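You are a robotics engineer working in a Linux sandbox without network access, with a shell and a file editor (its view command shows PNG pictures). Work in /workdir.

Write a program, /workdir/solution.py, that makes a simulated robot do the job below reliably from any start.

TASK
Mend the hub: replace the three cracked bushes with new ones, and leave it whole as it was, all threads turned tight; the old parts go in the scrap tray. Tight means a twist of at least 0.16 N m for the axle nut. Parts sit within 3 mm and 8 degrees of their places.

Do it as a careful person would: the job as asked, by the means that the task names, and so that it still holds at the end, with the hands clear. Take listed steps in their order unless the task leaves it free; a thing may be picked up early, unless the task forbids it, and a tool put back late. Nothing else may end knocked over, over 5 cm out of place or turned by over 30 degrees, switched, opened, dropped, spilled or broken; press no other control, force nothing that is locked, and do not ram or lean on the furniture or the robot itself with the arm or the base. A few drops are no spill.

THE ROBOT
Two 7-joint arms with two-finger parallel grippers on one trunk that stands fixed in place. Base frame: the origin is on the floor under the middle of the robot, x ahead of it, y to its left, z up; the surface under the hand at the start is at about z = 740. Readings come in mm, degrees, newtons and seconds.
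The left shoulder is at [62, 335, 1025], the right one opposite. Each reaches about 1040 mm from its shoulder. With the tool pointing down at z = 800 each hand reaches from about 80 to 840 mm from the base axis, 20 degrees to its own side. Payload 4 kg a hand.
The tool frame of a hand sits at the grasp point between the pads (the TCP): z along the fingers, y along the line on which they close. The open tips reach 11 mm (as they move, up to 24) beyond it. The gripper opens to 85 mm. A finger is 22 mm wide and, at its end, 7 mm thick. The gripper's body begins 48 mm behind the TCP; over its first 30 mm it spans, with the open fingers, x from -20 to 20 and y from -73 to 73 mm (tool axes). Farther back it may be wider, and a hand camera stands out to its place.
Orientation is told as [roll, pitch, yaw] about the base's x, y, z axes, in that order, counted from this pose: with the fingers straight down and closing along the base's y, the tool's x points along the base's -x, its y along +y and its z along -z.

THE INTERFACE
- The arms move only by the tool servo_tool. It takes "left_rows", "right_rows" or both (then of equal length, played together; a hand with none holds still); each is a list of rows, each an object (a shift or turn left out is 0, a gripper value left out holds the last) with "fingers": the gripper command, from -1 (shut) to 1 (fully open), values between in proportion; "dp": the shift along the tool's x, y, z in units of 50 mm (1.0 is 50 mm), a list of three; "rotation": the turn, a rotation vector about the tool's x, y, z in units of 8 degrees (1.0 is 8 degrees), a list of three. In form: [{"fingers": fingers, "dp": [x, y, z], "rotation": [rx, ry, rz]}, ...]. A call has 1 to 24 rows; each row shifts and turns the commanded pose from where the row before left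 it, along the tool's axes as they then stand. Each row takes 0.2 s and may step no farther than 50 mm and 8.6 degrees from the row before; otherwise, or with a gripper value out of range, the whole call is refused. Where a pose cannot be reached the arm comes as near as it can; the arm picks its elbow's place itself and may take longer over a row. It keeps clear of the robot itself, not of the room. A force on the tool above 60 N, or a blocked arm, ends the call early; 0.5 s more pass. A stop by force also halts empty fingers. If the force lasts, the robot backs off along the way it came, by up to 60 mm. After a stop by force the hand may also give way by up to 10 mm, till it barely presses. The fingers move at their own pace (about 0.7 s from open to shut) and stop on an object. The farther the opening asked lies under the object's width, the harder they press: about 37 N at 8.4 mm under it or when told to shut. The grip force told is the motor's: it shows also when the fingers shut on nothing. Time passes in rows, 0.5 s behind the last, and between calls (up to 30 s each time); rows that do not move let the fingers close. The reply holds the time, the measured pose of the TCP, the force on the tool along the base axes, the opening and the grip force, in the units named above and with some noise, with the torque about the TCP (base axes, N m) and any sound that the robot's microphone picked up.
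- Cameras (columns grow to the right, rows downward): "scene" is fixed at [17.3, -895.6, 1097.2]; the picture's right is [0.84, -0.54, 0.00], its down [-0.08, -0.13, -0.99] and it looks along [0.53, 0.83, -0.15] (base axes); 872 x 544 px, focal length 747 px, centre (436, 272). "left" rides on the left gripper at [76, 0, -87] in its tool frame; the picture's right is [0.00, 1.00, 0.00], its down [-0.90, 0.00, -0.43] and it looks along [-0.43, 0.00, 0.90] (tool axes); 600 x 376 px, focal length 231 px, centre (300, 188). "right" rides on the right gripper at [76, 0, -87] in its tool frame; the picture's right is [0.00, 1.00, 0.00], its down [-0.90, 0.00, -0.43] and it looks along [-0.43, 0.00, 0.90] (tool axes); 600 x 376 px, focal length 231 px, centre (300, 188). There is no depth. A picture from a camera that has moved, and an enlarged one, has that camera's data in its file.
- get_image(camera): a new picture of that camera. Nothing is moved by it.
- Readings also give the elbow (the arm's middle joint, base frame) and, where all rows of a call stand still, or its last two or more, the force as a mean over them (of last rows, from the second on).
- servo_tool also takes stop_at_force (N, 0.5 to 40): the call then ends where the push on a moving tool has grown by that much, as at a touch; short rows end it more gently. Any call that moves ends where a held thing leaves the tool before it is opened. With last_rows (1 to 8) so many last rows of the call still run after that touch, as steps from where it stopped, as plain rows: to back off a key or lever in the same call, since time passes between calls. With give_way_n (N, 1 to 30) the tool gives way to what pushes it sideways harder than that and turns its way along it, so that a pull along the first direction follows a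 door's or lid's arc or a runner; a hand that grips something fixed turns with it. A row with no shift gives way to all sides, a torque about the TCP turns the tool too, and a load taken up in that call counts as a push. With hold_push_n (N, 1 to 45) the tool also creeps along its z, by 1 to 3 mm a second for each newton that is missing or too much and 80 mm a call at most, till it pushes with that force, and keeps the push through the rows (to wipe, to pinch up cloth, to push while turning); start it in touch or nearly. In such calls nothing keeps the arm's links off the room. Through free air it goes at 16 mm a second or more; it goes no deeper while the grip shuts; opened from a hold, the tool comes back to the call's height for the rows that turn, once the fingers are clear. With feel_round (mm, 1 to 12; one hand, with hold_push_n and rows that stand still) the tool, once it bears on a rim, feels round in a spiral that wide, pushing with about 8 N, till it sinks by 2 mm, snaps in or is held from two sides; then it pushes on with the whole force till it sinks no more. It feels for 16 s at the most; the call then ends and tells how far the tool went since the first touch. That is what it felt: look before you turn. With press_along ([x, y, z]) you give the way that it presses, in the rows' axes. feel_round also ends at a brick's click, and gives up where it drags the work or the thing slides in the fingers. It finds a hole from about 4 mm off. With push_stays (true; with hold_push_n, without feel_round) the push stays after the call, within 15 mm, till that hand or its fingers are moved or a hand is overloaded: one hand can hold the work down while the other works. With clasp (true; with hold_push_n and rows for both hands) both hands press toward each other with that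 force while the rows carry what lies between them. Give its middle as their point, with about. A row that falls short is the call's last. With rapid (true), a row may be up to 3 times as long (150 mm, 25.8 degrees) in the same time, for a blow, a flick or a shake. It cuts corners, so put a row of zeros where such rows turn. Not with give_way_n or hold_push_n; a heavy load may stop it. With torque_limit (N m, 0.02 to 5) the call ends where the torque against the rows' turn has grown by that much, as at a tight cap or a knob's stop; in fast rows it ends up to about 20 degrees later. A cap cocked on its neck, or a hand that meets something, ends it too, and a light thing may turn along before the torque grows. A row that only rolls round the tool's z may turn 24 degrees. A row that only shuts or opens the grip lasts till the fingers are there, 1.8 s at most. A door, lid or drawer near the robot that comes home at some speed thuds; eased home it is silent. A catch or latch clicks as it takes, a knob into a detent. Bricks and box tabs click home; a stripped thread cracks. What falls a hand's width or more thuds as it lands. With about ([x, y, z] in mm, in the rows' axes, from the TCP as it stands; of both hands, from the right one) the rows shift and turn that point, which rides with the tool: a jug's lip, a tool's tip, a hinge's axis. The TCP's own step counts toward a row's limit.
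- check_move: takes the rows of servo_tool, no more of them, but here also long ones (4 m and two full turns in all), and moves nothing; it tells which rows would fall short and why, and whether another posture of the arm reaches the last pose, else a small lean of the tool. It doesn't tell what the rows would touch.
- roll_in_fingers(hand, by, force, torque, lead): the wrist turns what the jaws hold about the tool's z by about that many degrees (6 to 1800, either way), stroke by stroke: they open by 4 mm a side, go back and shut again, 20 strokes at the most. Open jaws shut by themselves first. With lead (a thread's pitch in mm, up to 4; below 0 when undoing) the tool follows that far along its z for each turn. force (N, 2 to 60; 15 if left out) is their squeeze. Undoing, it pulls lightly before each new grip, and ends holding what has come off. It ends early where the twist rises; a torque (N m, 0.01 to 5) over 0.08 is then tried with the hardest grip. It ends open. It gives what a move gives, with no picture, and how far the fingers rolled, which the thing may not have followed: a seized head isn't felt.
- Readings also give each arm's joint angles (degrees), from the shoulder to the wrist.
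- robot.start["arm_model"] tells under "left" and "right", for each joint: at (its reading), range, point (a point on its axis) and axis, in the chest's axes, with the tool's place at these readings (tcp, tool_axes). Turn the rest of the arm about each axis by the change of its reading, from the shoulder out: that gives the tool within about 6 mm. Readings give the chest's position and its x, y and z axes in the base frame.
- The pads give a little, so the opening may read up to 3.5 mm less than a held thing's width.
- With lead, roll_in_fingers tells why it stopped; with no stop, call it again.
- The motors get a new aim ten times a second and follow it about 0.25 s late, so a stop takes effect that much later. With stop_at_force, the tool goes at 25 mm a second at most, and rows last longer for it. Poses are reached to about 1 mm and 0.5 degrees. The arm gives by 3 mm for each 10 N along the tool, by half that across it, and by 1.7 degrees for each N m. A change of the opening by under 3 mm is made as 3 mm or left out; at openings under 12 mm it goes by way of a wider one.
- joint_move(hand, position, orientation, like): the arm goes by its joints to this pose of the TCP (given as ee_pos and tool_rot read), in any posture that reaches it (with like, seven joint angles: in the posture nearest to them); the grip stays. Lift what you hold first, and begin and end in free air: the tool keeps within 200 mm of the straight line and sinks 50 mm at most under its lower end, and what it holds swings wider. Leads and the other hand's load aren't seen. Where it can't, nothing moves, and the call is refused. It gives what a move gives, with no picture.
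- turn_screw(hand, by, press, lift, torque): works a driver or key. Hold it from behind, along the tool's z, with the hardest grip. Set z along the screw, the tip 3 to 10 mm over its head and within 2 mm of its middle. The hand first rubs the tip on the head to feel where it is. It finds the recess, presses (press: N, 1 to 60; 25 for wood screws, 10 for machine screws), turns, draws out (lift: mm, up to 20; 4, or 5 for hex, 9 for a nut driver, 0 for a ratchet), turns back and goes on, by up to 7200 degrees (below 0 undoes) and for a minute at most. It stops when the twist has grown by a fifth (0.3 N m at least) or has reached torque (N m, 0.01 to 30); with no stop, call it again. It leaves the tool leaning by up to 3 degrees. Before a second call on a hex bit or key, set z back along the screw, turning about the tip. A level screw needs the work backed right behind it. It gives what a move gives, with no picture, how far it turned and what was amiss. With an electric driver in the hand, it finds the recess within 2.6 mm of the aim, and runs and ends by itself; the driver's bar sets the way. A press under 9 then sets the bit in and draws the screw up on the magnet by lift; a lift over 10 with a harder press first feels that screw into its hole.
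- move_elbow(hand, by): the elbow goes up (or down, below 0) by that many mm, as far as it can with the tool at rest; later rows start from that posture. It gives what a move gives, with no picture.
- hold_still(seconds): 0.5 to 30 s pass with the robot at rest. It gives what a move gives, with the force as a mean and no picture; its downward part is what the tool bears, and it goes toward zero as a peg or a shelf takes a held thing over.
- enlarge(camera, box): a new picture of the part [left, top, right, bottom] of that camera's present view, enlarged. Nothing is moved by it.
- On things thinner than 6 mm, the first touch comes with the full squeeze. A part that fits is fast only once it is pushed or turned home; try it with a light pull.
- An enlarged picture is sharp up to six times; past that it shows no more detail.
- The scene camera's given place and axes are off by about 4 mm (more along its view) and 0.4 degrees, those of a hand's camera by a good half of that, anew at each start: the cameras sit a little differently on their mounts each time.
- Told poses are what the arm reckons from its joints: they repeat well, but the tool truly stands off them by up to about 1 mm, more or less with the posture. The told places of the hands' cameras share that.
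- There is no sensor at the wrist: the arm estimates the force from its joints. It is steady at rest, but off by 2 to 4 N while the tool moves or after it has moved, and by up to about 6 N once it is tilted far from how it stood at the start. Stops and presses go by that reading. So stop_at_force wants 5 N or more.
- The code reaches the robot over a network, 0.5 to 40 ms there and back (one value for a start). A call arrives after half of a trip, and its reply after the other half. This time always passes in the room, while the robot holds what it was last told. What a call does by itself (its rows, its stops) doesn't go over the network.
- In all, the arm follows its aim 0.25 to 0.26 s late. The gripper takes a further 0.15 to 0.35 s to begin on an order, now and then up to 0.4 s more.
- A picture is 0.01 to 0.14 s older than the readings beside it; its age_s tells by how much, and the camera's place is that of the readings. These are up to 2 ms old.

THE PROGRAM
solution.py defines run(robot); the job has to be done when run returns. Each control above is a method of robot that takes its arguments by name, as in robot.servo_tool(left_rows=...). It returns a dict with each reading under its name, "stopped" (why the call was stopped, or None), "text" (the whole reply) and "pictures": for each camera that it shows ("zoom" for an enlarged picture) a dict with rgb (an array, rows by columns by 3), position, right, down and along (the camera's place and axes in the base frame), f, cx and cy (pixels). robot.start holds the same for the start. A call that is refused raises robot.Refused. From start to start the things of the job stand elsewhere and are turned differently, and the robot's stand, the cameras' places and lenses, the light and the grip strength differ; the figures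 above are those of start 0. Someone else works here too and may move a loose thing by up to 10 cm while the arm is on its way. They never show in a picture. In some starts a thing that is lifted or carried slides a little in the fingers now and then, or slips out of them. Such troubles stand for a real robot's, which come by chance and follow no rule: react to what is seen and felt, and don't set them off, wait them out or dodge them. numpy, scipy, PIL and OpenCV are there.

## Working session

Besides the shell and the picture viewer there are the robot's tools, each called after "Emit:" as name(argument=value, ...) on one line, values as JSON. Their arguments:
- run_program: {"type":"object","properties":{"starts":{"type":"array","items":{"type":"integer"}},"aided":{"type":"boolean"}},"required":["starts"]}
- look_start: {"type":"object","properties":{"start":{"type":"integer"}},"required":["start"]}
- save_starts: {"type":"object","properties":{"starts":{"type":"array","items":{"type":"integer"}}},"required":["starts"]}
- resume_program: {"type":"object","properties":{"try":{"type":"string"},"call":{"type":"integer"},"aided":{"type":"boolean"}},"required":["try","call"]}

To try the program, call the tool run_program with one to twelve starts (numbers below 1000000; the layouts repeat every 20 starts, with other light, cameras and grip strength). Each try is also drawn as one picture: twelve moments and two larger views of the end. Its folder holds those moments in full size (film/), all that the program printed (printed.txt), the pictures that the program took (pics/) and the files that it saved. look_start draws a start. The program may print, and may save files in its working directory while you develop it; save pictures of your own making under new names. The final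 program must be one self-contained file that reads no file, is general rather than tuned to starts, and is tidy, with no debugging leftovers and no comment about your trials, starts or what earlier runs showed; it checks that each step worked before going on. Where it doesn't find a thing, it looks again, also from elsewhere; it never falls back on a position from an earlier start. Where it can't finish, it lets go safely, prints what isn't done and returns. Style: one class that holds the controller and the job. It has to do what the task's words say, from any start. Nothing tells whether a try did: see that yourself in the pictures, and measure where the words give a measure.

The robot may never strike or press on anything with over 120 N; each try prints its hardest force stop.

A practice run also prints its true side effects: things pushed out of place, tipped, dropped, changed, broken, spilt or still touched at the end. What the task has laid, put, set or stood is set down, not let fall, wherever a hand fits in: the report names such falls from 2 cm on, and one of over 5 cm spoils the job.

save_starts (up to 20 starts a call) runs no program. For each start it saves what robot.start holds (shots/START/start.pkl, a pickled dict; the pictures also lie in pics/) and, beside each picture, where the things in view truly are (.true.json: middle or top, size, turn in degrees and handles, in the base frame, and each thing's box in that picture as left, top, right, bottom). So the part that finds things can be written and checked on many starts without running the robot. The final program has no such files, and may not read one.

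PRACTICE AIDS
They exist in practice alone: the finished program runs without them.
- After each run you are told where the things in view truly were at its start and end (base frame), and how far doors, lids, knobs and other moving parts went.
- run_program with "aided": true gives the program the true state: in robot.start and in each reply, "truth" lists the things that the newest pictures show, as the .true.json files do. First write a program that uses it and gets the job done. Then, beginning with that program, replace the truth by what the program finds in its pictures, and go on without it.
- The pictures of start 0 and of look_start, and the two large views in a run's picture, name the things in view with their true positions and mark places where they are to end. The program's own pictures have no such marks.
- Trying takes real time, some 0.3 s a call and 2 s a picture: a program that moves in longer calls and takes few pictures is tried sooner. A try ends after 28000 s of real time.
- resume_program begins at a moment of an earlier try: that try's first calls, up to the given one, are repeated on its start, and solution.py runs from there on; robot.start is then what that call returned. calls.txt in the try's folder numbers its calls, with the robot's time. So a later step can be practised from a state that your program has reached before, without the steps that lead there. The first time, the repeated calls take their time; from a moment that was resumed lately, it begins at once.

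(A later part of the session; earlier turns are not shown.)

```bash
cd /workdir && sed -n 1,420p solution.py
```

```text
"""Mends the rear hub: takes it apart, changes its three cracked bushes and builds it up again.

The right hand does the work. Its camera finds the parts by fitting edge models to enlarged pictures.
Lengths are in mm and angles in degrees. A pose of the hand is [x, y, z, yaw, lean]; a lean above 0
raises the hand's camera. A thing has a place (its middle) and a turn (its axes as columns).
"""
from collections import namedtuple
from contextlib import suppress
from dataclasses import dataclass, field

import cv2
import numpy as np
from scipy.optimize import minimize
from scipy.spatial.transform import Rotation

X, Y, Z = LEVEL = np.eye(3)
UP = np.array([0, 0, 1.0, 0, 0])

TABLE_TOP, BOARD_TOP, TRAY_FLOOR, TRAY_RIM = 740, 752, 756, 783
PLATE_TOP, HUB_TOP, AXLE_TOP = 764, 826, 904
SEAT_HEIGHT = {"bush": 825, "carrier": 844, "collar": 876, "washer": 886, "nut": 893.75}
POCKET_CIRCLE = 41
THREAD_PITCH, THREAD_START = 1.75, 904
NUT_TORQUE = 0.3

UPPER_ARM, FOREARM, WRIST_LENGTH = 418, 314, 309
WRIST_RANGE, WRIST_BEND = (340, 722), (6, 110)
HOVER = 35
VIEWPOINTS = ((0, 0), (110, -120), (110, 120), (-110, -120), (-110, 120))

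Shape = namedtuple("Shape", "name radius height edges walls symmetry width depth", defaults=((), 0, 0, 0))


@dataclass(eq=False)
class Thing:
    """What is known of a thing. Hold is its place and turn in the tool's axes, seat where it was last being put."""
    name: str
    shape: Shape = None
    place: np.ndarray = None
    turn: np.ndarray = field(default_factory=LEVEL.copy)
    hold: tuple = None
    seat: np.ndarray = None
    cracked: bool = False


class Obstructed(RuntimeError):
    """Something is in the hand's way."""


# Geometry

def turned(axis, degrees):
    return Rotation.from_rotvec(np.multiply(axis, degrees), degrees=True).as_matrix()


def rotation_vector(turn):
    return Rotation.from_matrix(turn).as_rotvec(degrees=True)


def heading(vector):
    return np.degrees(np.arctan2(vector[1], vector[0]))


def wrapped(angle, period=360):
    return (angle + period / 2) % period - period / 2


def tilt(turn):
    return np.degrees(np.arccos(np.clip(turn[2, 2], -1, 1)))


def lying(turn):
    return 45 < tilt(turn) < 135


def askew(turn):
    return 10 < tilt(turn) % 90 < 80


def apart(a, b):
    """The distance of places as seen from above."""
    return np.linalg.norm(np.asarray(a)[..., :2] - np.asarray(b)[..., :2], axis=-1)


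def directions(vectors):
    return vectors / np.linalg.norm(vectors, axis=-1, keepdims=True)


def grid(*axes):
    return np.stack(np.meshgrid(*axes), -1).reshape(-1, len(axes)).astype(float)


def around(radii, count, phase=0.0):
    """Points at equal angles round the origin, at the radii taken in turn."""
    angle = np.radians(phase + np.arange(count) * 360 / count)
    return np.resize(radii, count)[:, None] * np.c_[np.cos(angle), np.sin(angle)]


def tool_turn(pose):
    return turned(Z, pose[3]) @ turned(Y, pose[4]) @ np.diag([-1, 1, -1])


def prism(thing, top, at=(0, 0), half=(0, 0), radius=0):
    """An upright obstacle whose outline is a rounded rectangle in the thing's axes."""
    return [*(thing.place + thing.turn @ (*at, 0))[:2], np.radians(heading(thing.turn[:, 0])), *half, radius, top]


def post(place, top, radius):
    """A round prism."""
    return [*place[:2], 0, 0, 0, radius, top]


def gaps(points, prisms):
    """The sideways distance of each point from each prism, below 0 inside it."""
    x, y, angle, half_x, half_y, radius, _ = prisms.T
    dx, dy = points[:, :1] - x, points[:, 1:2] - y
    u = np.abs(dx * np.cos(angle) + dy * np.sin(angle)) - half_x
    v = np.abs(dy * np.cos(angle) - dx * np.sin(angle)) - half_y
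    return np.hypot(np.maximum(u, 0), np.maximum(v, 0)) + np.minimum(np.maximum(u, v), 0) - radius


def tip_reach(opening):
    """How far the fingertips stand beyond the TCP."""
    return np.interp(opening, (17, 28, 44, 60, 85), (24.2, 23.6, 22, 19, 11))


def hand_points(opening):
    """Points on the edges and lower faces of the boxes that enclose the hand, in tool axes."""
    y, tip = opening / 2, tip_reach(opening)
    boxes = [(-20, 20, -min(y + 42, 73), min(y + 42, 73), -78, -44), (-44, 44, -44, 44, -350, -74),
             (40, 100, -23, 23, -180, -67), (-60, -37, -19, 19, -112, -67)]
    for side in (1, -1):
        boxes += [(-11, 11, side * y, side * (y + 9), tip - 10, tip), (-11, 11, side * y, side * (y + 13), -12, tip - 10),
                  (-19, 19, side * y, side * (y + 26), -48, -10)]
    points = []
    for box in np.reshape(boxes, (-1, 3, 2)):
        block = grid(*(np.linspace(a, b, int(abs(b - a) / 8) + 2) for a, b in box))
        faces = (block[:, :, None] == box).any(2)
        points.append(block[(faces.sum(1) > 1) | (block[:, 2] == box[2, 1])])
    return np.concatenate(points)


# Edge models of the parts

def edge_rows(points, tangents, top, side):
    """Edge samples: the point, its tangent and the normals of the faces from which it can be seen."""
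    outward = np.cross(tangents, Z)
    flat = np.broadcast_to(Z * top, points.shape)
    return np.stack([points, tangents, flat if top else outward, outward if side else flat], 1)


def ring(radius, z, top=1, side=False, at=(0, 0)):
    outward = np.pad(around(1, int(np.clip(3 * radius, 16, 64)), 3), ((0, 0), (0, 1)))
    return edge_rows(radius * outward + (*at, z), np.cross(Z, outward), top, side)


def polygon(corners, z, count, side=False):
    starts = np.array([(*corner, z) for corner in corners], float)
    sides = np.roll(starts, -1, 0) - starts
    shares = np.arange(1, count + 1) / (count + 1)
    points = (starts[:, None] + shares[:, None] * sides[:, None]).reshape(-1, 3)
    return edge_rows(points, np.repeat(directions(sides), count, 0), 1, side)


def rectangle(x, y, z, count):
    return polygon([(x, y), (-x, y), (-x, -y), (x, -y)], z, count)


def uprights(corners, heights):
    points = np.array([(*corner, z) for corner in corners for z in heights])
    outward = directions(points * (1, 1, 0))
    return np.stack([points, np.broadcast_to(Z, points.shape), outward @ turned(Z, 15), outward @ turned(Z, -15)], 1)


def both_ends(*rings):
    return [ring(radius, end * z, end, side) for radius, z, side in rings for end in (1, -1)]


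def model(name, radius, height, edges, **more):
    return Shape(name, radius, height, np.concatenate(edges).astype(np.float32), **more)


BUSH = model("bush", 14, 26, both_ends((14, 11.6, True), (12.6, 13, False), (7.5, 13, False), (5.4, 12, False)),
             walls=[(14, -11, 11)], width=28, depth=10.5)
COLLAR = model("collar", 11, 16, both_ends((11, 7.8, True), (7.4, 8, False), (6.4, 7, False)),
               walls=[(11, -7, 7)], width=22, depth=12)
WASHER = model("washer", 15, 4, both_ends((14.9, 1.8, True), (7.2, 2, False)), width=30, depth=6)
NUT = model("nut", 12, 11.5, [polygon(around(10.97, 6), 5.75, 5, True), uprights(around(10.97, 6), (-2, 0, 2, 4)),
                              *both_ends((6.3, 5.75, False)), ring(12, -3.8, 0, True), ring(12, -5.5, -1, True)],
            symmetry=60, width=19, depth=8)
BOSS = model("carrier", 50, 48, [ring(21, 24), ring(29.8, 3.7), ring(22.3, 4.8, 0, True)], walls=[(22, 6, 22)])
CARRIER = model("carrier", 74, 48, [BOSS.edges, *[ring(7.7, 3.2, at=at) for at in around(55.7, 4)],
                                    *[ring(7, 9, at=at) for at in around(40.8, 4, 45)],
                                    polygon(around((75, 66.7), 72), 3.2, 1)], symmetry=90, width=44, depth=15)
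TRAY = model("tray", 82, 30, [rectangle(65, 50, 15, 12), rectangle(62, 47, 15, 12)], symmetry=180)
BOARD = model("board", 322, 12, [rectangle(160, 280, 6, 30)], symmetry=180)


def extent(shape, turn, sign):
    """How far a turned part reaches above (1) or below (-1) its middle."""
    upright = abs(turn[2, 2])
    return sign * (shape.height / 2 * upright + shape.radius * np.sqrt(max(1 - upright ** 2, 0)))


def rests(shape):
    """The turns in which a part is likely to come to rest. The carrier, known by its boss, may lean on something."""
    if shape is BOSS:
        return attitudes(shape)
    turns = [turned(Z, yaw) for yaw in range(0, shape.symmetry or 1, 15)]
    if shape is NUT:
        turns += [turn @ turned(X, 180) for turn in turns]
        return turns + [turned(Z, yaw) @ turned(Y, 83) for yaw in range(0, 360, 20)]
    return turns + [turned(Z, yaw) @ turned(Y, 90) for yaw in range(0, 180, 15) if shape.walls]


def attitudes(shape):
    """Turns about 18 degrees apart that cover all the ways in which a part can lean."""
    return [turned(axis, lean) @ turned(Z, spin) for lean in range(0, {"nut": 181, "carrier": 55}.get(shape.name, 91), 18)
            for axis in np.pad(around(1, int(20 * np.sin(np.radians(lean))) + 1), ((0, 0), (0, 1)))
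            for spin in range(0, shape.symmetry or 1, 20)]


# Vision

def project(picture, points):
    rays = np.asarray(points, float) - picture["position"]
    scale = picture["f"] / np.maximum(rays @ picture["along"], 1.0)
    return np.stack([picture["cx"] + scale * (rays @ picture["right"]), picture["cy"] + scale * (rays @ picture["down"])], -1)


def sample(picture, image, points):
    """The image's values at the places where the picture shows these points."""
    pixels = (project(picture, points) - 0.5).astype(np.float32)
    return np.concatenate([cv2.remap(image, part[None], None, cv2.INTER_LINEAR)[0]
                           for part in np.array_split(pixels, len(pixels) // 30000 + 1)])


def edge_field(picture, blur):
    """The picture's thin edges with their doubled direction, spread over so many pixels."""
    fields = picture.setdefault("fields", {})
    if not fields:
        light = cv2.GaussianBlur(np.log(picture["rgb"].astype(np.float32) + 25), (0, 0), 0.9)
        dx, dy = (cv2.Sobel(light, -1, *order) / 8 for order in ((1, 0), (0, 1)))
        thin = cv2.Canny(*((d * 1e4).astype(np.int16) for d in (dx, dy)), 60, 100, L2gradient=True) > 0
        doubled = ((dx + 1j * dy) ** 2).mean(2)
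        doubled *= thin / (np.abs(doubled) + 0.012 ** 2)
        fields[0] = np.dstack([doubled.real, doubled.imag]).astype(np.float32)
    if blur not in fields:
        fields[blur] = cv2.GaussianBlur(fields[0], (0, 0), blur) * (2.5 * blur)
    return fields[blur]


def match(picture, shape, places, turns, blur, evenly=False):
    """How well the shape's visible edges lie on the picture's edges, up to about 1, for each of many poses.

    Evenly, the worst of four edge directions counts, so that straight lines can't pass for a part.
    """
    camera = np.array([picture[k] for k in ("right", "down", "along")], np.float32)
    turns = (camera @ np.reshape(turns, (-1, 3, 3))).astype(np.float32)
    places = ((np.reshape(places, (-1, 3)) - picture["position"]) @ camera.T).astype(np.float32)[:, None]
    points, tangents, *normals = (shape.edges[:, k] @ turns.transpose(0, 2, 1) for k in range(4))
    points = points + places
    tangents = np.broadcast_to(tangents, points.shape)
    seen = np.minimum(*((normal * points).sum(2) for normal in normals)) < -0.1 * points[..., 2]
    axis = turns[:, None, :, 2]
    for radius, low, high in shape.walls:
        across = np.cross(axis, places)
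        across *= radius / (np.linalg.norm(across, axis=2, keepdims=True) + 1e-6)
        line = places + axis * np.linspace(low, high, len(shape.edges) // 40 + 2, dtype=np.float32)[:, None]
        outline = np.concatenate([line + across, line - across], 1)
        points = np.concatenate([points, outline], 1)
        tangents = np.concatenate([tangents, np.broadcast_to(axis, outline.shape)], 1)
        seen = np.concatenate([seen, np.ones(outline.shape[:2], bool)], 1)
    u, v = (points[..., k] / np.maximum(points[..., 2], 1) for k in (0, 1))
    du, dv = tangents[..., 0] - u * tangents[..., 2], tangents[..., 1] - v * tangents[..., 2]
    edges = cv2.remap(edge_field(picture, blur), u * float(picture["f"]) + float(picture["cx"] - 0.5),
                      v * float(picture["f"]) + float(picture["cy"] - 0.5), cv2.INTER_LINEAR)
    cos, sin = np.array([dv * dv - du * du, -2 * du * dv]) / (du * du + dv * dv + 1e-6)
    agreement = np.tanh(edges[..., 0] * cos + edges[..., 1] * sin) / np.tanh(1)
    weights = [seen * (1 + lobe) ** 2 for lobe in (cos, -cos, sin, -sin)] if evenly else [seen]
    return np.min([(agreement * weight).sum(1) / np.maximum(weight.sum(1), 0.1 * seen.shape[1]) for weight in weights], 0)


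def fit(picture, shape, place, turn, shifts=(), turns=(), pivot=None):
    """The best (place, turn, score) near a given pose. Shifts and turns are vectors as long as the search is wide."""
    pivot = place if pivot is None else pivot
    moves = np.array([(*shift, 0, 0, 0) for shift in shifts] + [(0, 0, 0, *spin) for spin in np.radians(turns)])
    points = place + shape.edges[:, 0] @ turn.T
    nudged = [points + 0.01 * (move[:3] + np.cross(move[3:], points - pivot)) for move in moves]
    pixels = 100 * np.linalg.norm(project(picture, nudged) - project(picture, points), axis=2).max(1)

    def poses(steps):
        move = np.reshape(steps / pixels, (-1, len(moves))) @ moves
        spin = Rotation.from_rotvec(move[:, 3:]).as_matrix()
        return pivot + move[:, :3] + spin @ (place - pivot), spin @ turn

    blur = 1.5
    while np.prod(2 * np.ceil(pixels / (1.5 * blur)) + 1) > 6000:
        blur *= 1.25
    trials = grid(*(np.linspace(-p, p, 2 * int(np.ceil(p / (1.5 * blur))) + 1) for p in pixels))
    steps = trials[np.argmax(match(picture, shape, *poses(trials), blur))]
    while True:
        simplex = steps + blur * np.vstack([np.zeros(len(steps)), np.eye(len(steps))])
        best = minimize(lambda s: -match(picture, shape, *poses(s), blur)[0], steps, method="Nelder-Mead",
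                        options={"initial_simplex": simplex, "xatol": 0.05 * blur, "fatol": 1e-3})
        steps = best.x
        if blur <= 1.5:
            return poses(steps)[0][0], poses(steps)[1][0], -best.fun
        blur = max(1.5, blur / 2.25)


def fit_freely(picture, shape, place, reach):
    """Like fit, for a part that may lean in any way, anywhere within reach of the place."""
    ray = directions(place - picture["position"])
    across = directions(np.cross(picture["down"], ray))
    upward = np.cross(across, ray)
    step = max(shape.radius / 12, 1.5)
    places = place + grid(*[np.arange(-reach, reach + 1, step)] * 2) @ (across, upward)
    blur = round(0.6 * step * picture["f"] / np.linalg.norm(place - picture["position"]), 1)
    turns, best = attitudes(shape), (place, LEVEL, 0)
    scores = np.array([match(picture, shape._replace(edges=shape.edges[::3]), places, turn, blur, True) for turn in turns])
    for k in np.argsort(-scores.max(1))[:8]:
        shifts, spins = [step * across, step * upward, 10 * ray], 8 * turns[k].T[:3 if shape.symmetry else 2]
        found, turn, _ = fit(picture, shape, places[scores[k].argmax()], turns[k], shifts, spins)
        score = match(picture, shape, found, turn, 1.5, True)[0]
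        if score > best[2] and np.linalg.norm(found - place) < reach + 14:
            best = found, turn, score
    return best


def spot(picture, shape, supports, count):
    """The likeliest few poses of a part that rests on any of these points, roughly, as (place, turn, score)."""
    turns, found = rests(shape), []
    sparse = shape._replace(edges=shape.edges[::3])
    scores = np.array([match(picture, sparse, supports - Z * extent(shape, turn, -1), turn, 2.2, True) for turn in turns])
    for _ in range(count):
        k, best = np.unravel_index(scores.argmax(), scores.shape)
        found.append((supports[best] - Z * extent(shape, turns[k], -1), turns[k], scores[k, best]))
        scores[:, apart(supports, supports[best]) < 1.2 * shape.radius] = 0
    return found


def has_edges(picture, points, radius):
    """Whether the picture shows any amount of edges within this radius of each point."""
    size = int(2 * radius * picture["f"] / np.linalg.norm(points.mean(0) - picture["position"]))
    return sample(picture, cv2.blur(np.linalg.norm(edge_field(picture, 0), axis=2), (size, size)) * size, points) > 1.2


def distinct(sightings):
    """The sightings, the best first, without second ones of the same place."""
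    ranked = sorted(sightings, key=lambda sighting: -sighting[2])
    return [s for k, s in enumerate(ranked) if all(apart(s[0], better[0]) > 20 for better in ranked[:k])]


def rustiness(picture, shape, place, turn):
    """How much redder than blue a part looks at the end that faces the camera."""
    height = shape.height * np.sign((picture["position"] - place) @ turn[:, 2])
    points = np.concatenate([ring(0.75 * shape.radius, share * height)[:, 0] for share in (0.45, 0.25)])
    red, _, blue = np.median(sample(picture, picture["rgb"], place + points @ turn.T), 0)
    return (red - blue) / (red + blue + 40)


class HubRepair:
    def __init__(self, robot):
        self.robot = robot
        self.reading = robot.start
        self.shoulders = {hand: np.add(robot.start["chest position"], robot.start["arm_model"][hand]["point"][0] * (X + Y))
                          for hand in ("left", "right")}
        tcp, turn = self.tool()
        camera = robot.start["pictures"]["right"]
        self.lens = {k: camera[k] for k in ("f", "cx", "cy")}
        self.camera = {k: turn.T @ (camera[k] - tcp * (k == "position")) for k in ("position", "right", "down", "along")}
        self.mount_error = np.zeros(3)
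        self.colour_cast = 0
        self.aim = self.commanded = None
        self.cramped = False
        self.opening = self.reading["right_width"]
        self.board = self.hub = self.held = None
        self.tray = Thing("scrap tray", TRAY)
        self.stack = [Thing(shape.name, shape) for shape in (CARRIER, COLLAR, WASHER, NUT)]
        self.carrier, self.collar, self.washer, self.nut = self.stack
        self.spares = [Thing("new bush", BUSH) for _ in range(3)]
        self.fitted = [Thing("old bush", BUSH) for _ in range(4)]
        self.parts = self.stack + self.spares + self.fitted
        self.pockets, self.blocked = [], []

    # The arm

    def tool(self):
        """The measured place and turn of the TCP."""
        turn = Rotation.from_euler("xyz", self.reading["right_tool_rot"], degrees=True).as_matrix()
        return np.array(self.reading["right_ee_pos"], float), turn @ np.diag([-1, 1, -1])

    def bearing(self, place):
        return heading(place[:2] - self.shoulders["right"][:2])

    def take_stock(self):
        """Go on from the pose at which the hand really stands."""
        tcp, turn = self.commanded = self.tool()
        rough = self.bearing(tcp) - 180 + self.reading["right_joint angles"][6]
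        yaw = rough + wrapped(heading(turn[:, 1]) - 90 - rough)
        self.aim = np.array([*tcp, yaw, np.degrees(np.arctan2(turn[2, 0], -turn[2, 2]))])

    def unfold(self, hand, place, yaw):
        """Bring an arm to a pose by its joints, with the elbow up and in line with the hand."""
        side = 1 if hand == "right" else -1
        bearing = heading(np.subtract(place, self.shoulders[hand]))
        posture = [side * bearing, 25, 0, 90, 0, 65, wrapped(180 + side * (yaw - bearing))]
        self.reading = self.robot.joint_move(hand=hand, position=np.array(place, float).tolist(),
                                             orientation=[0, 0, wrapped(float(yaw))], like=np.array(posture).tolist())
        self.take_stock()

    def play(self, rows, **limits):
        """Play rows; True if one of the limits ended them. Any other stop, or a lost part, is an error."""
        self.reading = self.robot.servo_tool(right_rows=rows, **limits)
        stopped = self.reading["stopped"] or ""
        if self.held and ("left the tool" in stopped or self.reading["right_width"] < self.span() - 4):
            lost, self.held = self.held, None
            raise RuntimeError(f"the {lost.name} left the fingers")
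        if any("out of reach" in key for key in self.reading):
```

View /workdir/runs/065_start415/film.png

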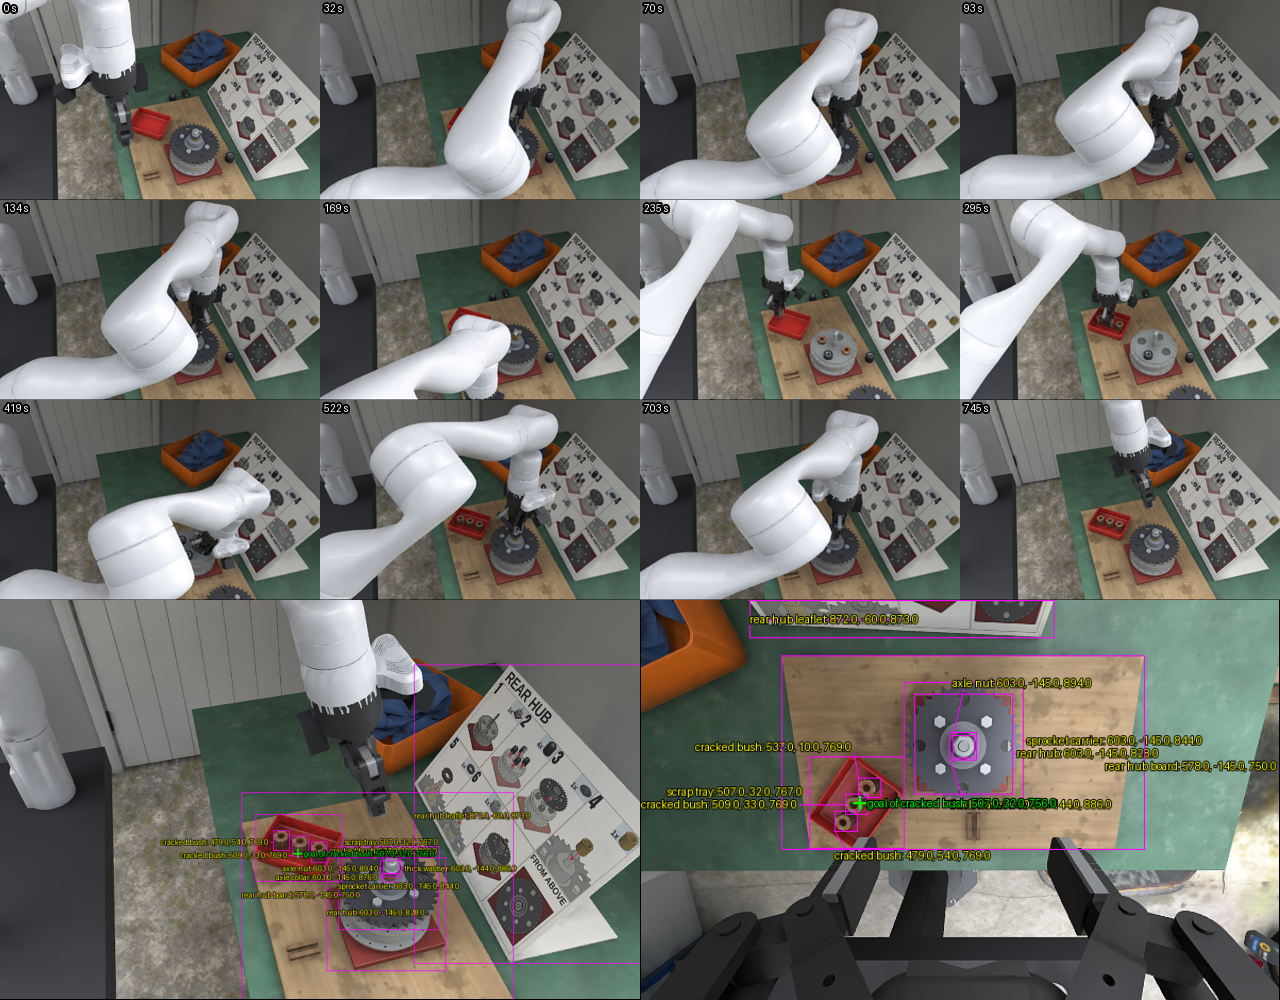

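```bash
cd /workdir && sed -n 420,860p solution.py
```

```text
        if any("out of reach" in key for key in self.reading):
            self.cramped = True
            raise RuntimeError("the arm fell short")
        if stopped and "asked" not in stopped and "feel_round" not in limits:
            raise RuntimeError(stopped)
        return bool(stopped)

    def move(self, *poses, step=35, opening=None, **limits):
        """Go through the poses in straight lines; True if a touch ended the move."""
        off_aim = np.linalg.norm(rotation_vector(self.commanded[1].T @ tool_turn(self.aim)))
        way = [self.aim] if off_aim > 1.4 else []
        for start, end in zip((self.aim, *poses), poses):
            count = max(np.linalg.norm((end - start)[:3]) / step, np.abs(end - start)[3:].sum() / 7, 1)
            way += list(np.linspace(start, end, int(np.ceil(count - 1e-6)) + 1)[1:])
        fingers = {} if opening is None or opening == self.opening else {"fingers": float(opening / 42.5 - 1)}
        self.opening = opening or self.opening
        for stretch in np.array_split(way, (len(way) + 23) // 24):
            rows = []
            for self.aim in stretch:
                tcp, turn = self.commanded
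                self.commanded = self.aim[:3], tool_turn(self.aim)
                rows.append({"dp": (turn.T @ (self.aim[:3] - tcp) / 50).tolist(),
                             "rotation": (rotation_vector(turn.T @ self.commanded[1]) / 8).tolist(), **fingers})
            if self.play(rows, **limits):
                self.aim[2] = self.commanded[0][2] = self.tool()[0][2]
                return True
        return False

    def settle(self, *poses, **more):
        """A move in free air, after which the measured pose corrects the reckoning of the commanded one."""
        self.move(*poses, **more)
        (tcp, turn), (told_tcp, told_turn) = self.commanded, self.tool()
        self.commanded = (tcp + told_tcp) / 2, turn @ turned(rotation_vector(turn.T @ told_turn), 0.5)

    def grip(self, opening):
        self.opening = opening
        self.play([{"fingers": float(opening / 42.5 - 1)}])

    def roll(self, by, first=(), **limits):
        """Turn the upright hand about its axis, after some first rows; True if the twist ended the turn."""
        count = int(abs(by) / 23.5) + 1
        if self.play([*first, *[{"rotation": [0, 0, float(-by / count / 8)]}] * count], **limits):
            self.take_stock()
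            return True
        self.aim = self.aim + (0, 0, 0, by, 0)
        self.commanded = self.commanded[0], self.commanded[1] @ turned(Z, -by)
        return False

    def picture(self, place=None, reach=None):
        """A picture of the hand's camera: whole, or enlarged to show what is within reach of a place."""
        tcp, turn = self.tool()
        if place is None:
            picture = self.robot.get_image(camera="right")["pictures"]["right"]
        else:
            camera = {**self.lens, **{k: turn @ v + tcp * (k == "position") for k, v in self.camera.items()}}
            size = 2 * np.array([camera["cx"], camera["cy"]])
            depth = max((place - camera["position"]) @ camera["along"], 50)
            part = size * np.clip(reach * camera["f"] / depth / camera["cy"], 1 / 6, 1)
            corner = np.clip(project(camera, place) - part / 2, 0, size - part)
            box = np.round([*corner, *(corner + part)]).astype(int).tolist()
            picture = self.robot.enlarge(camera="right", box=box)["pictures"]["zoom"]
        return {**picture, "position": picture["position"] + turn @ self.mount_error}

    # Room for the hand

    def surfaces(self, skip=None):
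        """What a part can lie on, besides the table."""
        prisms = [prism(self.board, BOARD_TOP, half=(160, 280)), prism(self.hub, PLATE_TOP, half=(75, 75)),
                  post(self.hub.place, HUB_TOP, 71)]
        if self.tray.place is not None:
            prisms.append(prism(self.tray, TRAY_FLOOR, half=(63, 48)))
        if self.carrier in self.known_parts(skip):
            prisms.append(post(self.carrier.place, self.carrier.place[2] + 3.2, 75))
            prisms += [prism(self.carrier, self.carrier.place[2] + 9, at, radius=7) for at in around(40.8, 4, 45)]
        return prisms

    def known_parts(self, skip=None):
        return [part for part in self.parts if part.place is not None and part is not skip and part is not self.held]

    def card(self, target=None):
        """Where the card that leans behind the board may be. A part that has rolled there lies in front of it."""
        foot = 170
        if target and target.place is not None:
            foot = np.clip((target.place - self.board.place) @ self.board.turn[:, 0] + 16, foot, foot + 25)
        return [prism(self.board, TABLE_TOP + 1.8 * (d + 5), (foot + d + 150, 0), (150, 330)) for d in range(0, 150, 10)]

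    def obstacles(self, skip=None):
        """All that the hand has to stay out of, but for one part."""
        axle, rails = post(self.hub.place, AXLE_TOP, 7), prism(self.hub, BOARD_TOP + 8, (-140, -13), (27, 11))
        prisms = [axle, rails, *self.surfaces(skip), *self.card(skip), *self.blocked]
        if self.tray.place is not None:
            for side in (1, -1):
                prisms.append(prism(self.tray, TRAY_RIM, (63.5 * side, 0), (1.5, 50)))
                prisms.append(prism(self.tray, TRAY_RIM, (0, 48.5 * side), (65, 1.5)))
        for part in self.known_parts(skip):
            radius = 22 if part.shape is CARRIER else part.shape.radius * (1 + 0.4 * np.sin(np.radians(tilt(part.turn))))
            prisms.append(post(part.place, part.place[2] + extent(part.shape, part.turn, 1), radius))
        return np.array(prisms)

    def basket_zone(self):
        """Where the washing basket may stand; the hand enters it only when it has to, and then feeling its way."""
        return np.array([prism(self.board, 845, (80, 485), (240, 150)), prism(self.board, 880, (80, 525), (240, 150))])

    def outline(self, opening):
        """Points of the hand and of what it holds, in tool axes."""
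        if not self.held:
            return hand_points(opening)
        offset, turn = self.held.hold
        shape = self.held.shape
        sizes = grid(np.arange(shape.radius, 0, -18), np.linspace(-0.5, 0.5, 3) * shape.height)
        return np.vstack([hand_points(opening), offset + np.concatenate([ring(*size)[:, 0] for size in sizes]) @ turn.T])

    def wrist(self, pose):
        """Where the wrist is in this pose, counted from the shoulder."""
        return pose[:3] - WRIST_LENGTH * tool_turn(pose)[:, 2] - self.shoulders["right"]

    def bends_well(self, pose):
        """Whether the wrist, with the elbow up, stays short of its stop and doesn't have to flip over."""
        wrist, fingers = self.wrist(pose), tool_turn(pose)[:, 2]
        span = np.linalg.norm(wrist)
        droop = np.arccos(min((span ** 2 + FOREARM ** 2 - UPPER_ARM ** 2) / (2 * span * FOREARM), 1))
        bend = np.arcsin(wrist[2] / span) - droop - np.arctan2(fingers[2], fingers[:2] @ directions(wrist[:2]))
        return WRIST_BEND[0] < np.degrees(bend) < WRIST_BEND[1]

    def reaches(self, pose):
        """Whether the arm can take this pose and rise from it."""
        return -340 <= pose[3] - self.bearing(pose[:3]) <= -20 and all(
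            WRIST_RANGE[0] < np.linalg.norm(self.wrist(end)) < WRIST_RANGE[1] and self.bends_well(end)
            for end in (pose, pose + 2 * HOVER * UP))

    def roomiest(self, poses, outline, target=None):
        """Of these poses one that the arm reaches with room to spare, the first one's lean and a free view of the target."""
        obstacles, basket, enough = self.obstacles(target), self.basket_zone(), 12

        def room(points, prisms):
            tall = prisms[prisms[:, 6] > points[:, 2].min()]
            return np.where(points[:, 2:] < tall[:, 6], gaps(points, tall), enough).min(initial=enough)

        def worth(spare):
            return min(3 * spare - 8, spare / 2 + 2)

        def cost(pose):
            return 0.5 * abs(pose[4] - poses[0][4]) + 0.005 * abs(pose[3] - self.aim[3])

        best, best_rating = None, -np.inf
        for pose in sorted(filter(self.reaches, poses), key=cost):
            if worth(enough) - cost(pose) <= best_rating:
                break
            turn = tool_turn(pose)
            points = pose[:3] + outline @ turn.T
            spare = room(points, obstacles)
            rating = worth(spare) - cost(pose) - 0.3 * (enough - room(points, basket))
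            if target:
                camera = pose[:3] + turn @ self.camera["position"] + HOVER * Z
                sight = np.linspace(camera, target.place + Z * target.shape.height / 2, 25)[:-4]
                rating -= 4 * (room(sight, obstacles) < 8)
            if spare > 0 and rating > best_rating:
                best, best_rating = pose, rating
        return best

    def within_reach(self, pose):
        """The pose, leaning less and shifted toward or away from the shoulder as far as the arm needs it."""
        while abs(pose[4]) > 10 and not self.bends_well(pose):
            pose = pose * (1, 1, 1, 1, 0.95)
        wrist = self.wrist(pose)
        span = np.sqrt(np.clip(wrist @ wrist, *np.square(WRIST_RANGE)) - wrist[2] ** 2)
        return pose + np.pad(wrist[:2] * (span / np.linalg.norm(wrist[:2]) - 1), (0, 3))

    def arch(self, goal, opening):
        """The lowest way to over a pose that clears everything, loose things out of their known places included."""
        change = np.abs(goal - self.aim)
        way = np.linspace(self.aim, goal, int(max(apart(goal, self.aim) / 28, change[3:].sum() / 6.5)) + 2)
        prisms = np.vstack([self.obstacles(), self.basket_zone()])
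        outline = self.outline(max(opening or 0, self.reading["right_width"]))
        for _ in range(3):
            for k, pose in enumerate(way):
                pose[:] = self.within_reach(pose) if 0 < k < len(way) - 1 else pose
                points = pose[:3] + outline @ tool_turn(pose).T
                ground = np.where(gaps(points, prisms) < 20, prisms[:, 6], BOARD_TOP + 32).max(1)
                pose[2] += max((ground + 12 - points[:, 2]).max(), 0)
            for _ in range(len(way) ** 2):
                way[1:-1, 2] = np.maximum(way[1:-1, 2], (way[:-2, 2] + way[2:, 2]) / 2)
        return way

    def travel(self, goal, opening=None):
        """Go to a pose: over everything if it is far, and feeling the way down to it."""
        change = np.abs(goal - self.aim)
        if change.max() < 0.1 and opening in (None, self.opening):
            return
        near = apart(goal, self.aim) < 12 and change[3:].sum() < 10
        way = [self.aim, goal + max(self.aim[2] - 12 - goal[2], 0) * UP] if near else self.arch(goal, opening)
        if way[0][2] > self.aim[2] + 3:
            self.move(way[0], opening=opening)
        self.settle(*way[1:], opening=opening)
        if way[-1][2] > goal[2] and self.move(goal, step=5, stop_at_force=10):
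            self.move(way[-1])
            raise Obstructed("the hand met something on its way down")

    # Finding things

    def overlook(self, shift=(0, 0)):
        """Hold the camera high over the hub, or lower and to one side of it."""
        middle = self.hub.place[:2] if self.hub else np.array([540, -100])
        pose = np.array([0, 0, 0, -180, 13.0])
        pose[:3] = (*(middle + shift), 1120 if any(shift) else 1170) - tool_turn(pose) @ self.camera["position"]
        (self.travel if self.hub else self.settle)(self.within_reach(pose), opening=None if self.held else 85)

    def find_hub(self):
        """The board narrows the search for the carrier, whose grey steel also shows the camera's colour cast."""
        for shift in VIEWPOINTS:
            self.overlook(shift)
            picture = self.picture()
            place, turn, _ = fit(picture, BOARD, np.array([500, -100, BOARD_TOP - 6.0]), LEVEL, [180 * X, 230 * Y], [15 * Z])
            supports = place + grid(np.arange(-100, 121, 3), np.arange(-220, 221, 3), [74]) @ turn.T
            hub, pins, likeness = fit(picture, CARRIER, *spot(picture, CARRIER, supports, 1)[0][:2], [2 * X, 2 * Y], [45 * Z])
            place, turn, score = fit(picture, BOARD, np.array([hub[0] - 25, hub[1], place[2]]), turn, [10 * X, 10 * Y], [8 * Z])
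            if likeness > 0.33 and score > 0.5:
                self.board, self.hub = Thing("board", BOARD, place, turn), Thing("hub", None, hub, turn)
                self.carrier.turn, self.colour_cast = pins, rustiness(picture, CARRIER, hub, pins)
                for part in self.stack:
                    part.place = self.seat(part.shape)
                return
        raise RuntimeError("the hub is not to be seen")

    def find_tray(self):
        for shift in VIEWPOINTS:
            self.overlook(shift)
            picture = self.picture()
            points = self.board.place + grid(np.arange(-240, 161, 4), np.arange(-380, 341, 4), [24]) @ self.board.turn.T
            red, green, blue = sample(picture, picture["rgb"], points).T.astype(float)
            points = points[(red > 2.2 * green) & (red > 2 * blue) & (np.abs(points - self.hub.place)[:, :2].max(1) > 90)]
            if len(points) > 200:
                guess = np.array([*np.median(points, 0)[:2], BOARD_TOP + TRAY.height / 2])
                place, turn, score = fit(picture, TRAY, guess, LEVEL, [30 * X, 30 * Y], [90 * Z])
                if score > 0.7:
                    return self.shift_tray(place, turn)
        raise RuntimeError("the scrap tray is not to be seen")

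    def shift_tray(self, place, turn):
        """Note where the tray now stands; what lies in it has gone along."""
        spin = turned(Z, wrapped(heading(turn[:, 0]) - heading(self.tray.turn[:, 0]), 180))
        for part in filter(self.in_tray, self.known_parts()):
            part.place, part.turn = place + spin @ (part.place - self.tray.place), spin @ part.turn
        self.tray.place, self.tray.turn = place, spin @ self.tray.turn

    def tray_stands(self):
        """Whether the tray, seen from close by, is still where it was."""
        place, turn, score = fit(self.picture(), TRAY, self.tray.place, self.tray.turn, [6 * X, 6 * Y], [4 * Z])
        if score > 0.42:
            self.shift_tray(place, turn)
        return score > 0.42

    def in_tray(self, thing):
        return self.tray.place is not None and (np.abs((thing.place - self.tray.place) @ self.tray.turn) < (55, 40, 12)).all()

    def sightings(self, thing, shift=(0, 0)):
        """Where one viewpoint shows things of this kind besides the known ones, as (place, turn, score), the best first."""
        self.overlook(shift)
        shape, surfaces, prisms, candidates = thing.shape, np.array(self.surfaces(thing)), self.obstacles(thing), []
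        for cell in self.board.place + (grid((-92, 96), (-265, 0, 265), [6]) + (shift[0] / 2, shift[1], 0)) @ self.board.turn.T:
            picture = self.picture(cell, 105 + shape.radius)
            supports = cell + grid(np.arange(-95, 96, 2.5), np.arange(-133, 135, 2.5), [0]) @ self.board.turn.T
            supports[:, 2] = np.where(gaps(supports, surfaces) < 0, surfaces[:, 6], TABLE_TOP).max(1)
            middles = supports + Z * shape.height / 2
            in_view = has_edges(picture, middles, shape.radius)
            for distance in (0, 12, 25, 45, 70, 100):
                sight = middles + distance * directions(picture["position"] - middles)
                in_view &= ((gaps(sight, prisms) > 3) | (prisms[:, 6] < sight[:, 2:])).all(1)
            if in_view.any():
                spotted = spot(picture, BOSS if shape is CARRIER else shape, supports[in_view], 6)
                candidates += [s for s in spotted if self.right_kind(thing, picture, *s[:2])]
        found = [self.measure(thing, place, turn) for place, turn, score in distinct(candidates)[:8] if score > 0.3]
        return distinct(filter(None, found))

    def right_kind(self, thing, picture, place, turn):
        """Cracked bushes look rusty; all other parts but the brass collar are grey."""
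        rusty = rustiness(picture, thing.shape, place, turn) > self.colour_cast + 0.13
        return thing.shape is COLLAR or rusty == thing.cracked

    def measure(self, thing, place, turn):
        """The (place, turn, score) of a thing from an enlarged picture; None if it isn't near this place."""
        shape, reach, captive = thing.shape, 10 + thing.shape.radius // 8, self.captive(place)
        picture = self.picture(place, 1.2 * shape.radius + reach)
        spin = [(shape.symmetry / 2 or 10) * Z] if shape.symmetry or lying(turn) else []
        found = fit(picture, shape, place, turn, [X, Y, reach * Z] if captive else [reach * X, reach * Y], spin)[:2]
        score = match(picture, shape, *found, 1.5, True)[0]
        enough = 0.38 if thing.cracked or captive and shape is COLLAR else 0.45 if captive and shape is BUSH else 0.52
        if score < (enough if captive else 0.72) or askew(turn):
            *free, likeness = fit_freely(picture, shape, place, reach)
            if likeness > max(score + 0.05, 0.72 if captive and not self.captive(free[0]) else enough + 0.1):
                found, score = free, likeness
        if score > enough and self.right_kind(thing, picture, *found) and not self.shows_other(thing, picture, found[0]):
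            return *found, score

    def shows_other(self, thing, picture, place):
        """Whether what the picture shows at this place is one of the other small parts."""
        ray = directions(place - picture["position"])
        offsets = [part.place - place for part in self.known_parts(thing)
                   if part is not self.carrier and apart(part.place, self.hub.place) > 7]
        return any(np.linalg.norm(np.cross(offset, ray)) < 10 and abs(offset @ ray) < 35 for offset in offsets)

    def top_view(self, place):
        """A pose from which the camera looks straight down on a place, or None."""
        poses = [np.array([*(place - back * tool_turn((0, 0, 0, yaw, 25))[:, 2]), yaw, 25])
                 for back, yaw in grid((70, 110, 150), self.aim[3] + np.arange(-330, 331, 30))]
        return self.roomiest(poses, hand_points(50))

    def hover_over(self, thing):
        """Measure a thing from over its grasp, or else from straight above; False if it is not there."""
        grasp = self.grasp_pose(thing)
        views = [] if grasp is None else [grasp + HOVER * UP]
        if not (views and self.captive(thing.place)):
            views.append(self.top_view(thing.place))
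        for view in views:
            if view is not None:
                self.travel(view, opening=thing.shape.width + 12)
                found = self.measure(thing, thing.place, thing.turn)
                if found:
                    thing.place, thing.turn, _ = found
                    return True
        return False

    def confirm(self, thing, sightings):
        """Look closely at one sighting after the other; True once one is the thing."""
        for thing.place, thing.turn, *_ in sightings:
            with suppress(Obstructed):
                if self.hover_over(thing):
                    return True
        thing.place = None
        return False

    def locate(self, thing):
        """Find a thing on the seat for which it was bound, where it was last, or anywhere else; end hovering over it."""
        guesses = [(thing.seat, LEVEL), (thing.place, thing.turn)]
        if thing.place is not None and self.captive(thing.place):
            guesses.reverse()
        if self.confirm(thing, [guess for guess in guesses if guess[0] is not None]):
            return
        self.find_tray()
        if not any(self.confirm(thing, self.sightings(thing, shift)[:3]) for shift in VIEWPOINTS):
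            raise RuntimeError(f"the {thing.name} is not to be found")

    def calibrate(self):
        """See the nut from three sides: what turns with the hand in these measures is the camera's mounting error."""
        pose = np.array([*self.hub.place[:2], AXLE_TOP + 45, self.bearing(self.hub.place) - 300, 0])
        self.travel(pose, opening=50)
        self.nut.place = self.seat(NUT)
        equations, measures = [], []
        for by in (0, 120, 120):
            self.roll(by)
            picture = self.picture(self.nut.place, 24)
            place, turn, _ = fit(picture, NUT, self.nut.place, self.nut.turn, [10 * X, 10 * Y], [30 * Z])
            ray = directions(place - picture["position"])
            place, self.nut.turn, score = fit(picture, NUT, place, turn, [X, Y, 7 * ray], [2 * Z])
            if score < 0.5:
                raise RuntimeError("the nut is not to be seen on the axle")
            equations.append(np.c_[X, Y, -self.tool()[1]])
            measures.append(place - SEAT_HEIGHT["nut"] * Z)
        solution = np.linalg.lstsq(np.vstack(equations), np.concatenate(measures), rcond=None)[0]
        if np.abs(np.vstack(equations) @ solution - np.concatenate(measures)).max() > 1.2:
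            raise RuntimeError("the views of the nut disagree")
        self.hub.place[:2] = solution[:2]
        self.mount_error += solution[2:]
        for part in self.stack:
            part.place = self.seat(part.shape)

    def seat(self, shape, offset=(0, 0)):
        return np.array([*(self.hub.place[:2] + offset), SEAT_HEIGHT[shape.name]])

    # Handling

    def grasp_pose(self, thing):
        """A pose from which to grip a thing, or None. What is not upright is taken leaning, so that it can be stood up."""
        shape, axis, captive = thing.shape, thing.turn[:, 2], self.captive(thing.place)
        tipped = lying(thing.turn) or askew(thing.turn)

        def pose(lean, yaw, aside):
            turn = tool_turn((0, 0, 0, yaw, lean))
            if tipped:
                near_end = -axis * np.sign(np.round(axis @ turn[:, 2], 1))
                contact = thing.place + near_end * max(shape.height * (0.15 + 0.12 * abs(axis[2])), shape.height / 2 - 9)
                beyond = 4.5
            else:
                depth = min(shape.depth * (1 + (abs(lean) > 20)), shape.height + 2.5 * captive - 0.5)
                contact = thing.place + Z * (shape.height - depth) / 2
                slope = turn[2, 0]
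                half_pad = min(11, depth / (2 * abs(slope) + 1e-6))
                aside += np.sign(slope) * (11 - half_pad)
                beyond = (depth / 2 - half_pad * abs(slope)) / -turn[2, 2]
            return np.array([*(contact + turn @ (aside, 0, beyond - tip_reach(shape.width))), yaw, lean])

        if tipped:
            first, either_end = heading(-axis), lying(thing.turn) and shape.walls
            wanted = max(-tilt(thing.turn), -30) + np.array([0, -5, 10, 20, 30, 45, 60])
            choices = [(wanted, 180 if either_end else 360),
                       ((0, 15, -15, 30, -30, 45, 55), 90 if either_end else 180 if tilt(thing.turn) > 25 else 15)]
        else:
            first = heading(thing.turn[:, 1]) - 90 if shape.symmetry else self.aim[3]
            wanted = (-30,) if axis[2] < 0 else (0,) if shape is NUT and captive else (0, 8, -8, 16, -16, 28, -28)
            choices = [(leans, shape.symmetry or 15) for leans in (wanted, (0, 16, 28, 40, 52))]
        for (leans, step), asides in zip([*choices, ((0, 20, -20, 40, 55), 15)], ([0], [0, 5, -5], [0, 5, -5])):
            poses = [pose(*choice) for choice in grid(leans, first + np.arange(-720, 361, step), asides)]
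            best = self.roomiest(poses, hand_points(shape.width + 12), thing)
            if best is not None:
                return best

    def captive(self, place):
        """Whether a part at this place is on the axle or in a pocket, where it can only move up and down."""
        return place[2] > HUB_TOP - 5 and apart([self.hub.place, *self.pockets], place).min() < 7

    def shun_fingertips(self, thing):
        """Let the next grasp at a loose thing keep away from where the open fingers are now."""
        tcp, turn = self.tool()
        for side in (1, -1) * (not self.captive(thing.place)):
            tip = tcp + turn @ (0, side * (self.opening / 2 + 5), tip_reach(self.opening))
            self.blocked.append(post(tip, tip[2] + 2, 2))

    def reach_for(self, thing):
        """From hovering over a thing, bring the open fingers down around it."""
        pose = self.grasp_pose(thing)
        if pose is None:
            raise RuntimeError(f"there is no room to grasp the {thing.name}")
        self.travel(pose + HOVER * UP)
        if self.move(pose + 6 * UP, step=5, stop_at_force=8):
            self.shun_fingertips(thing)
            raise Obstructed(f"the fingers met something over the {thing.name}")
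        flat = thing.shape is WASHER and not self.captive(thing.place)
        if self.move(pose - 4 * flat * UP, step=2, stop_at_force=6) and flat:
            self.move(self.aim + 1.5 * UP)

    def pick_up(self, thing):
        self.reach_for(thing)
        self.grip(0)
        self.take(thing)
        if not self.span() - 3.5 < self.reading["right_width"] < np.hypot(2 * thing.shape.radius, thing.shape.height) + 1.5:
            self.held = None
            self.grip(thing.shape.width + 12)
            self.shun_fingertips(thing)
            raise RuntimeError(f"the fingers missed the {thing.name}")
        self.move(self.aim + HOVER * UP, step=20)
```

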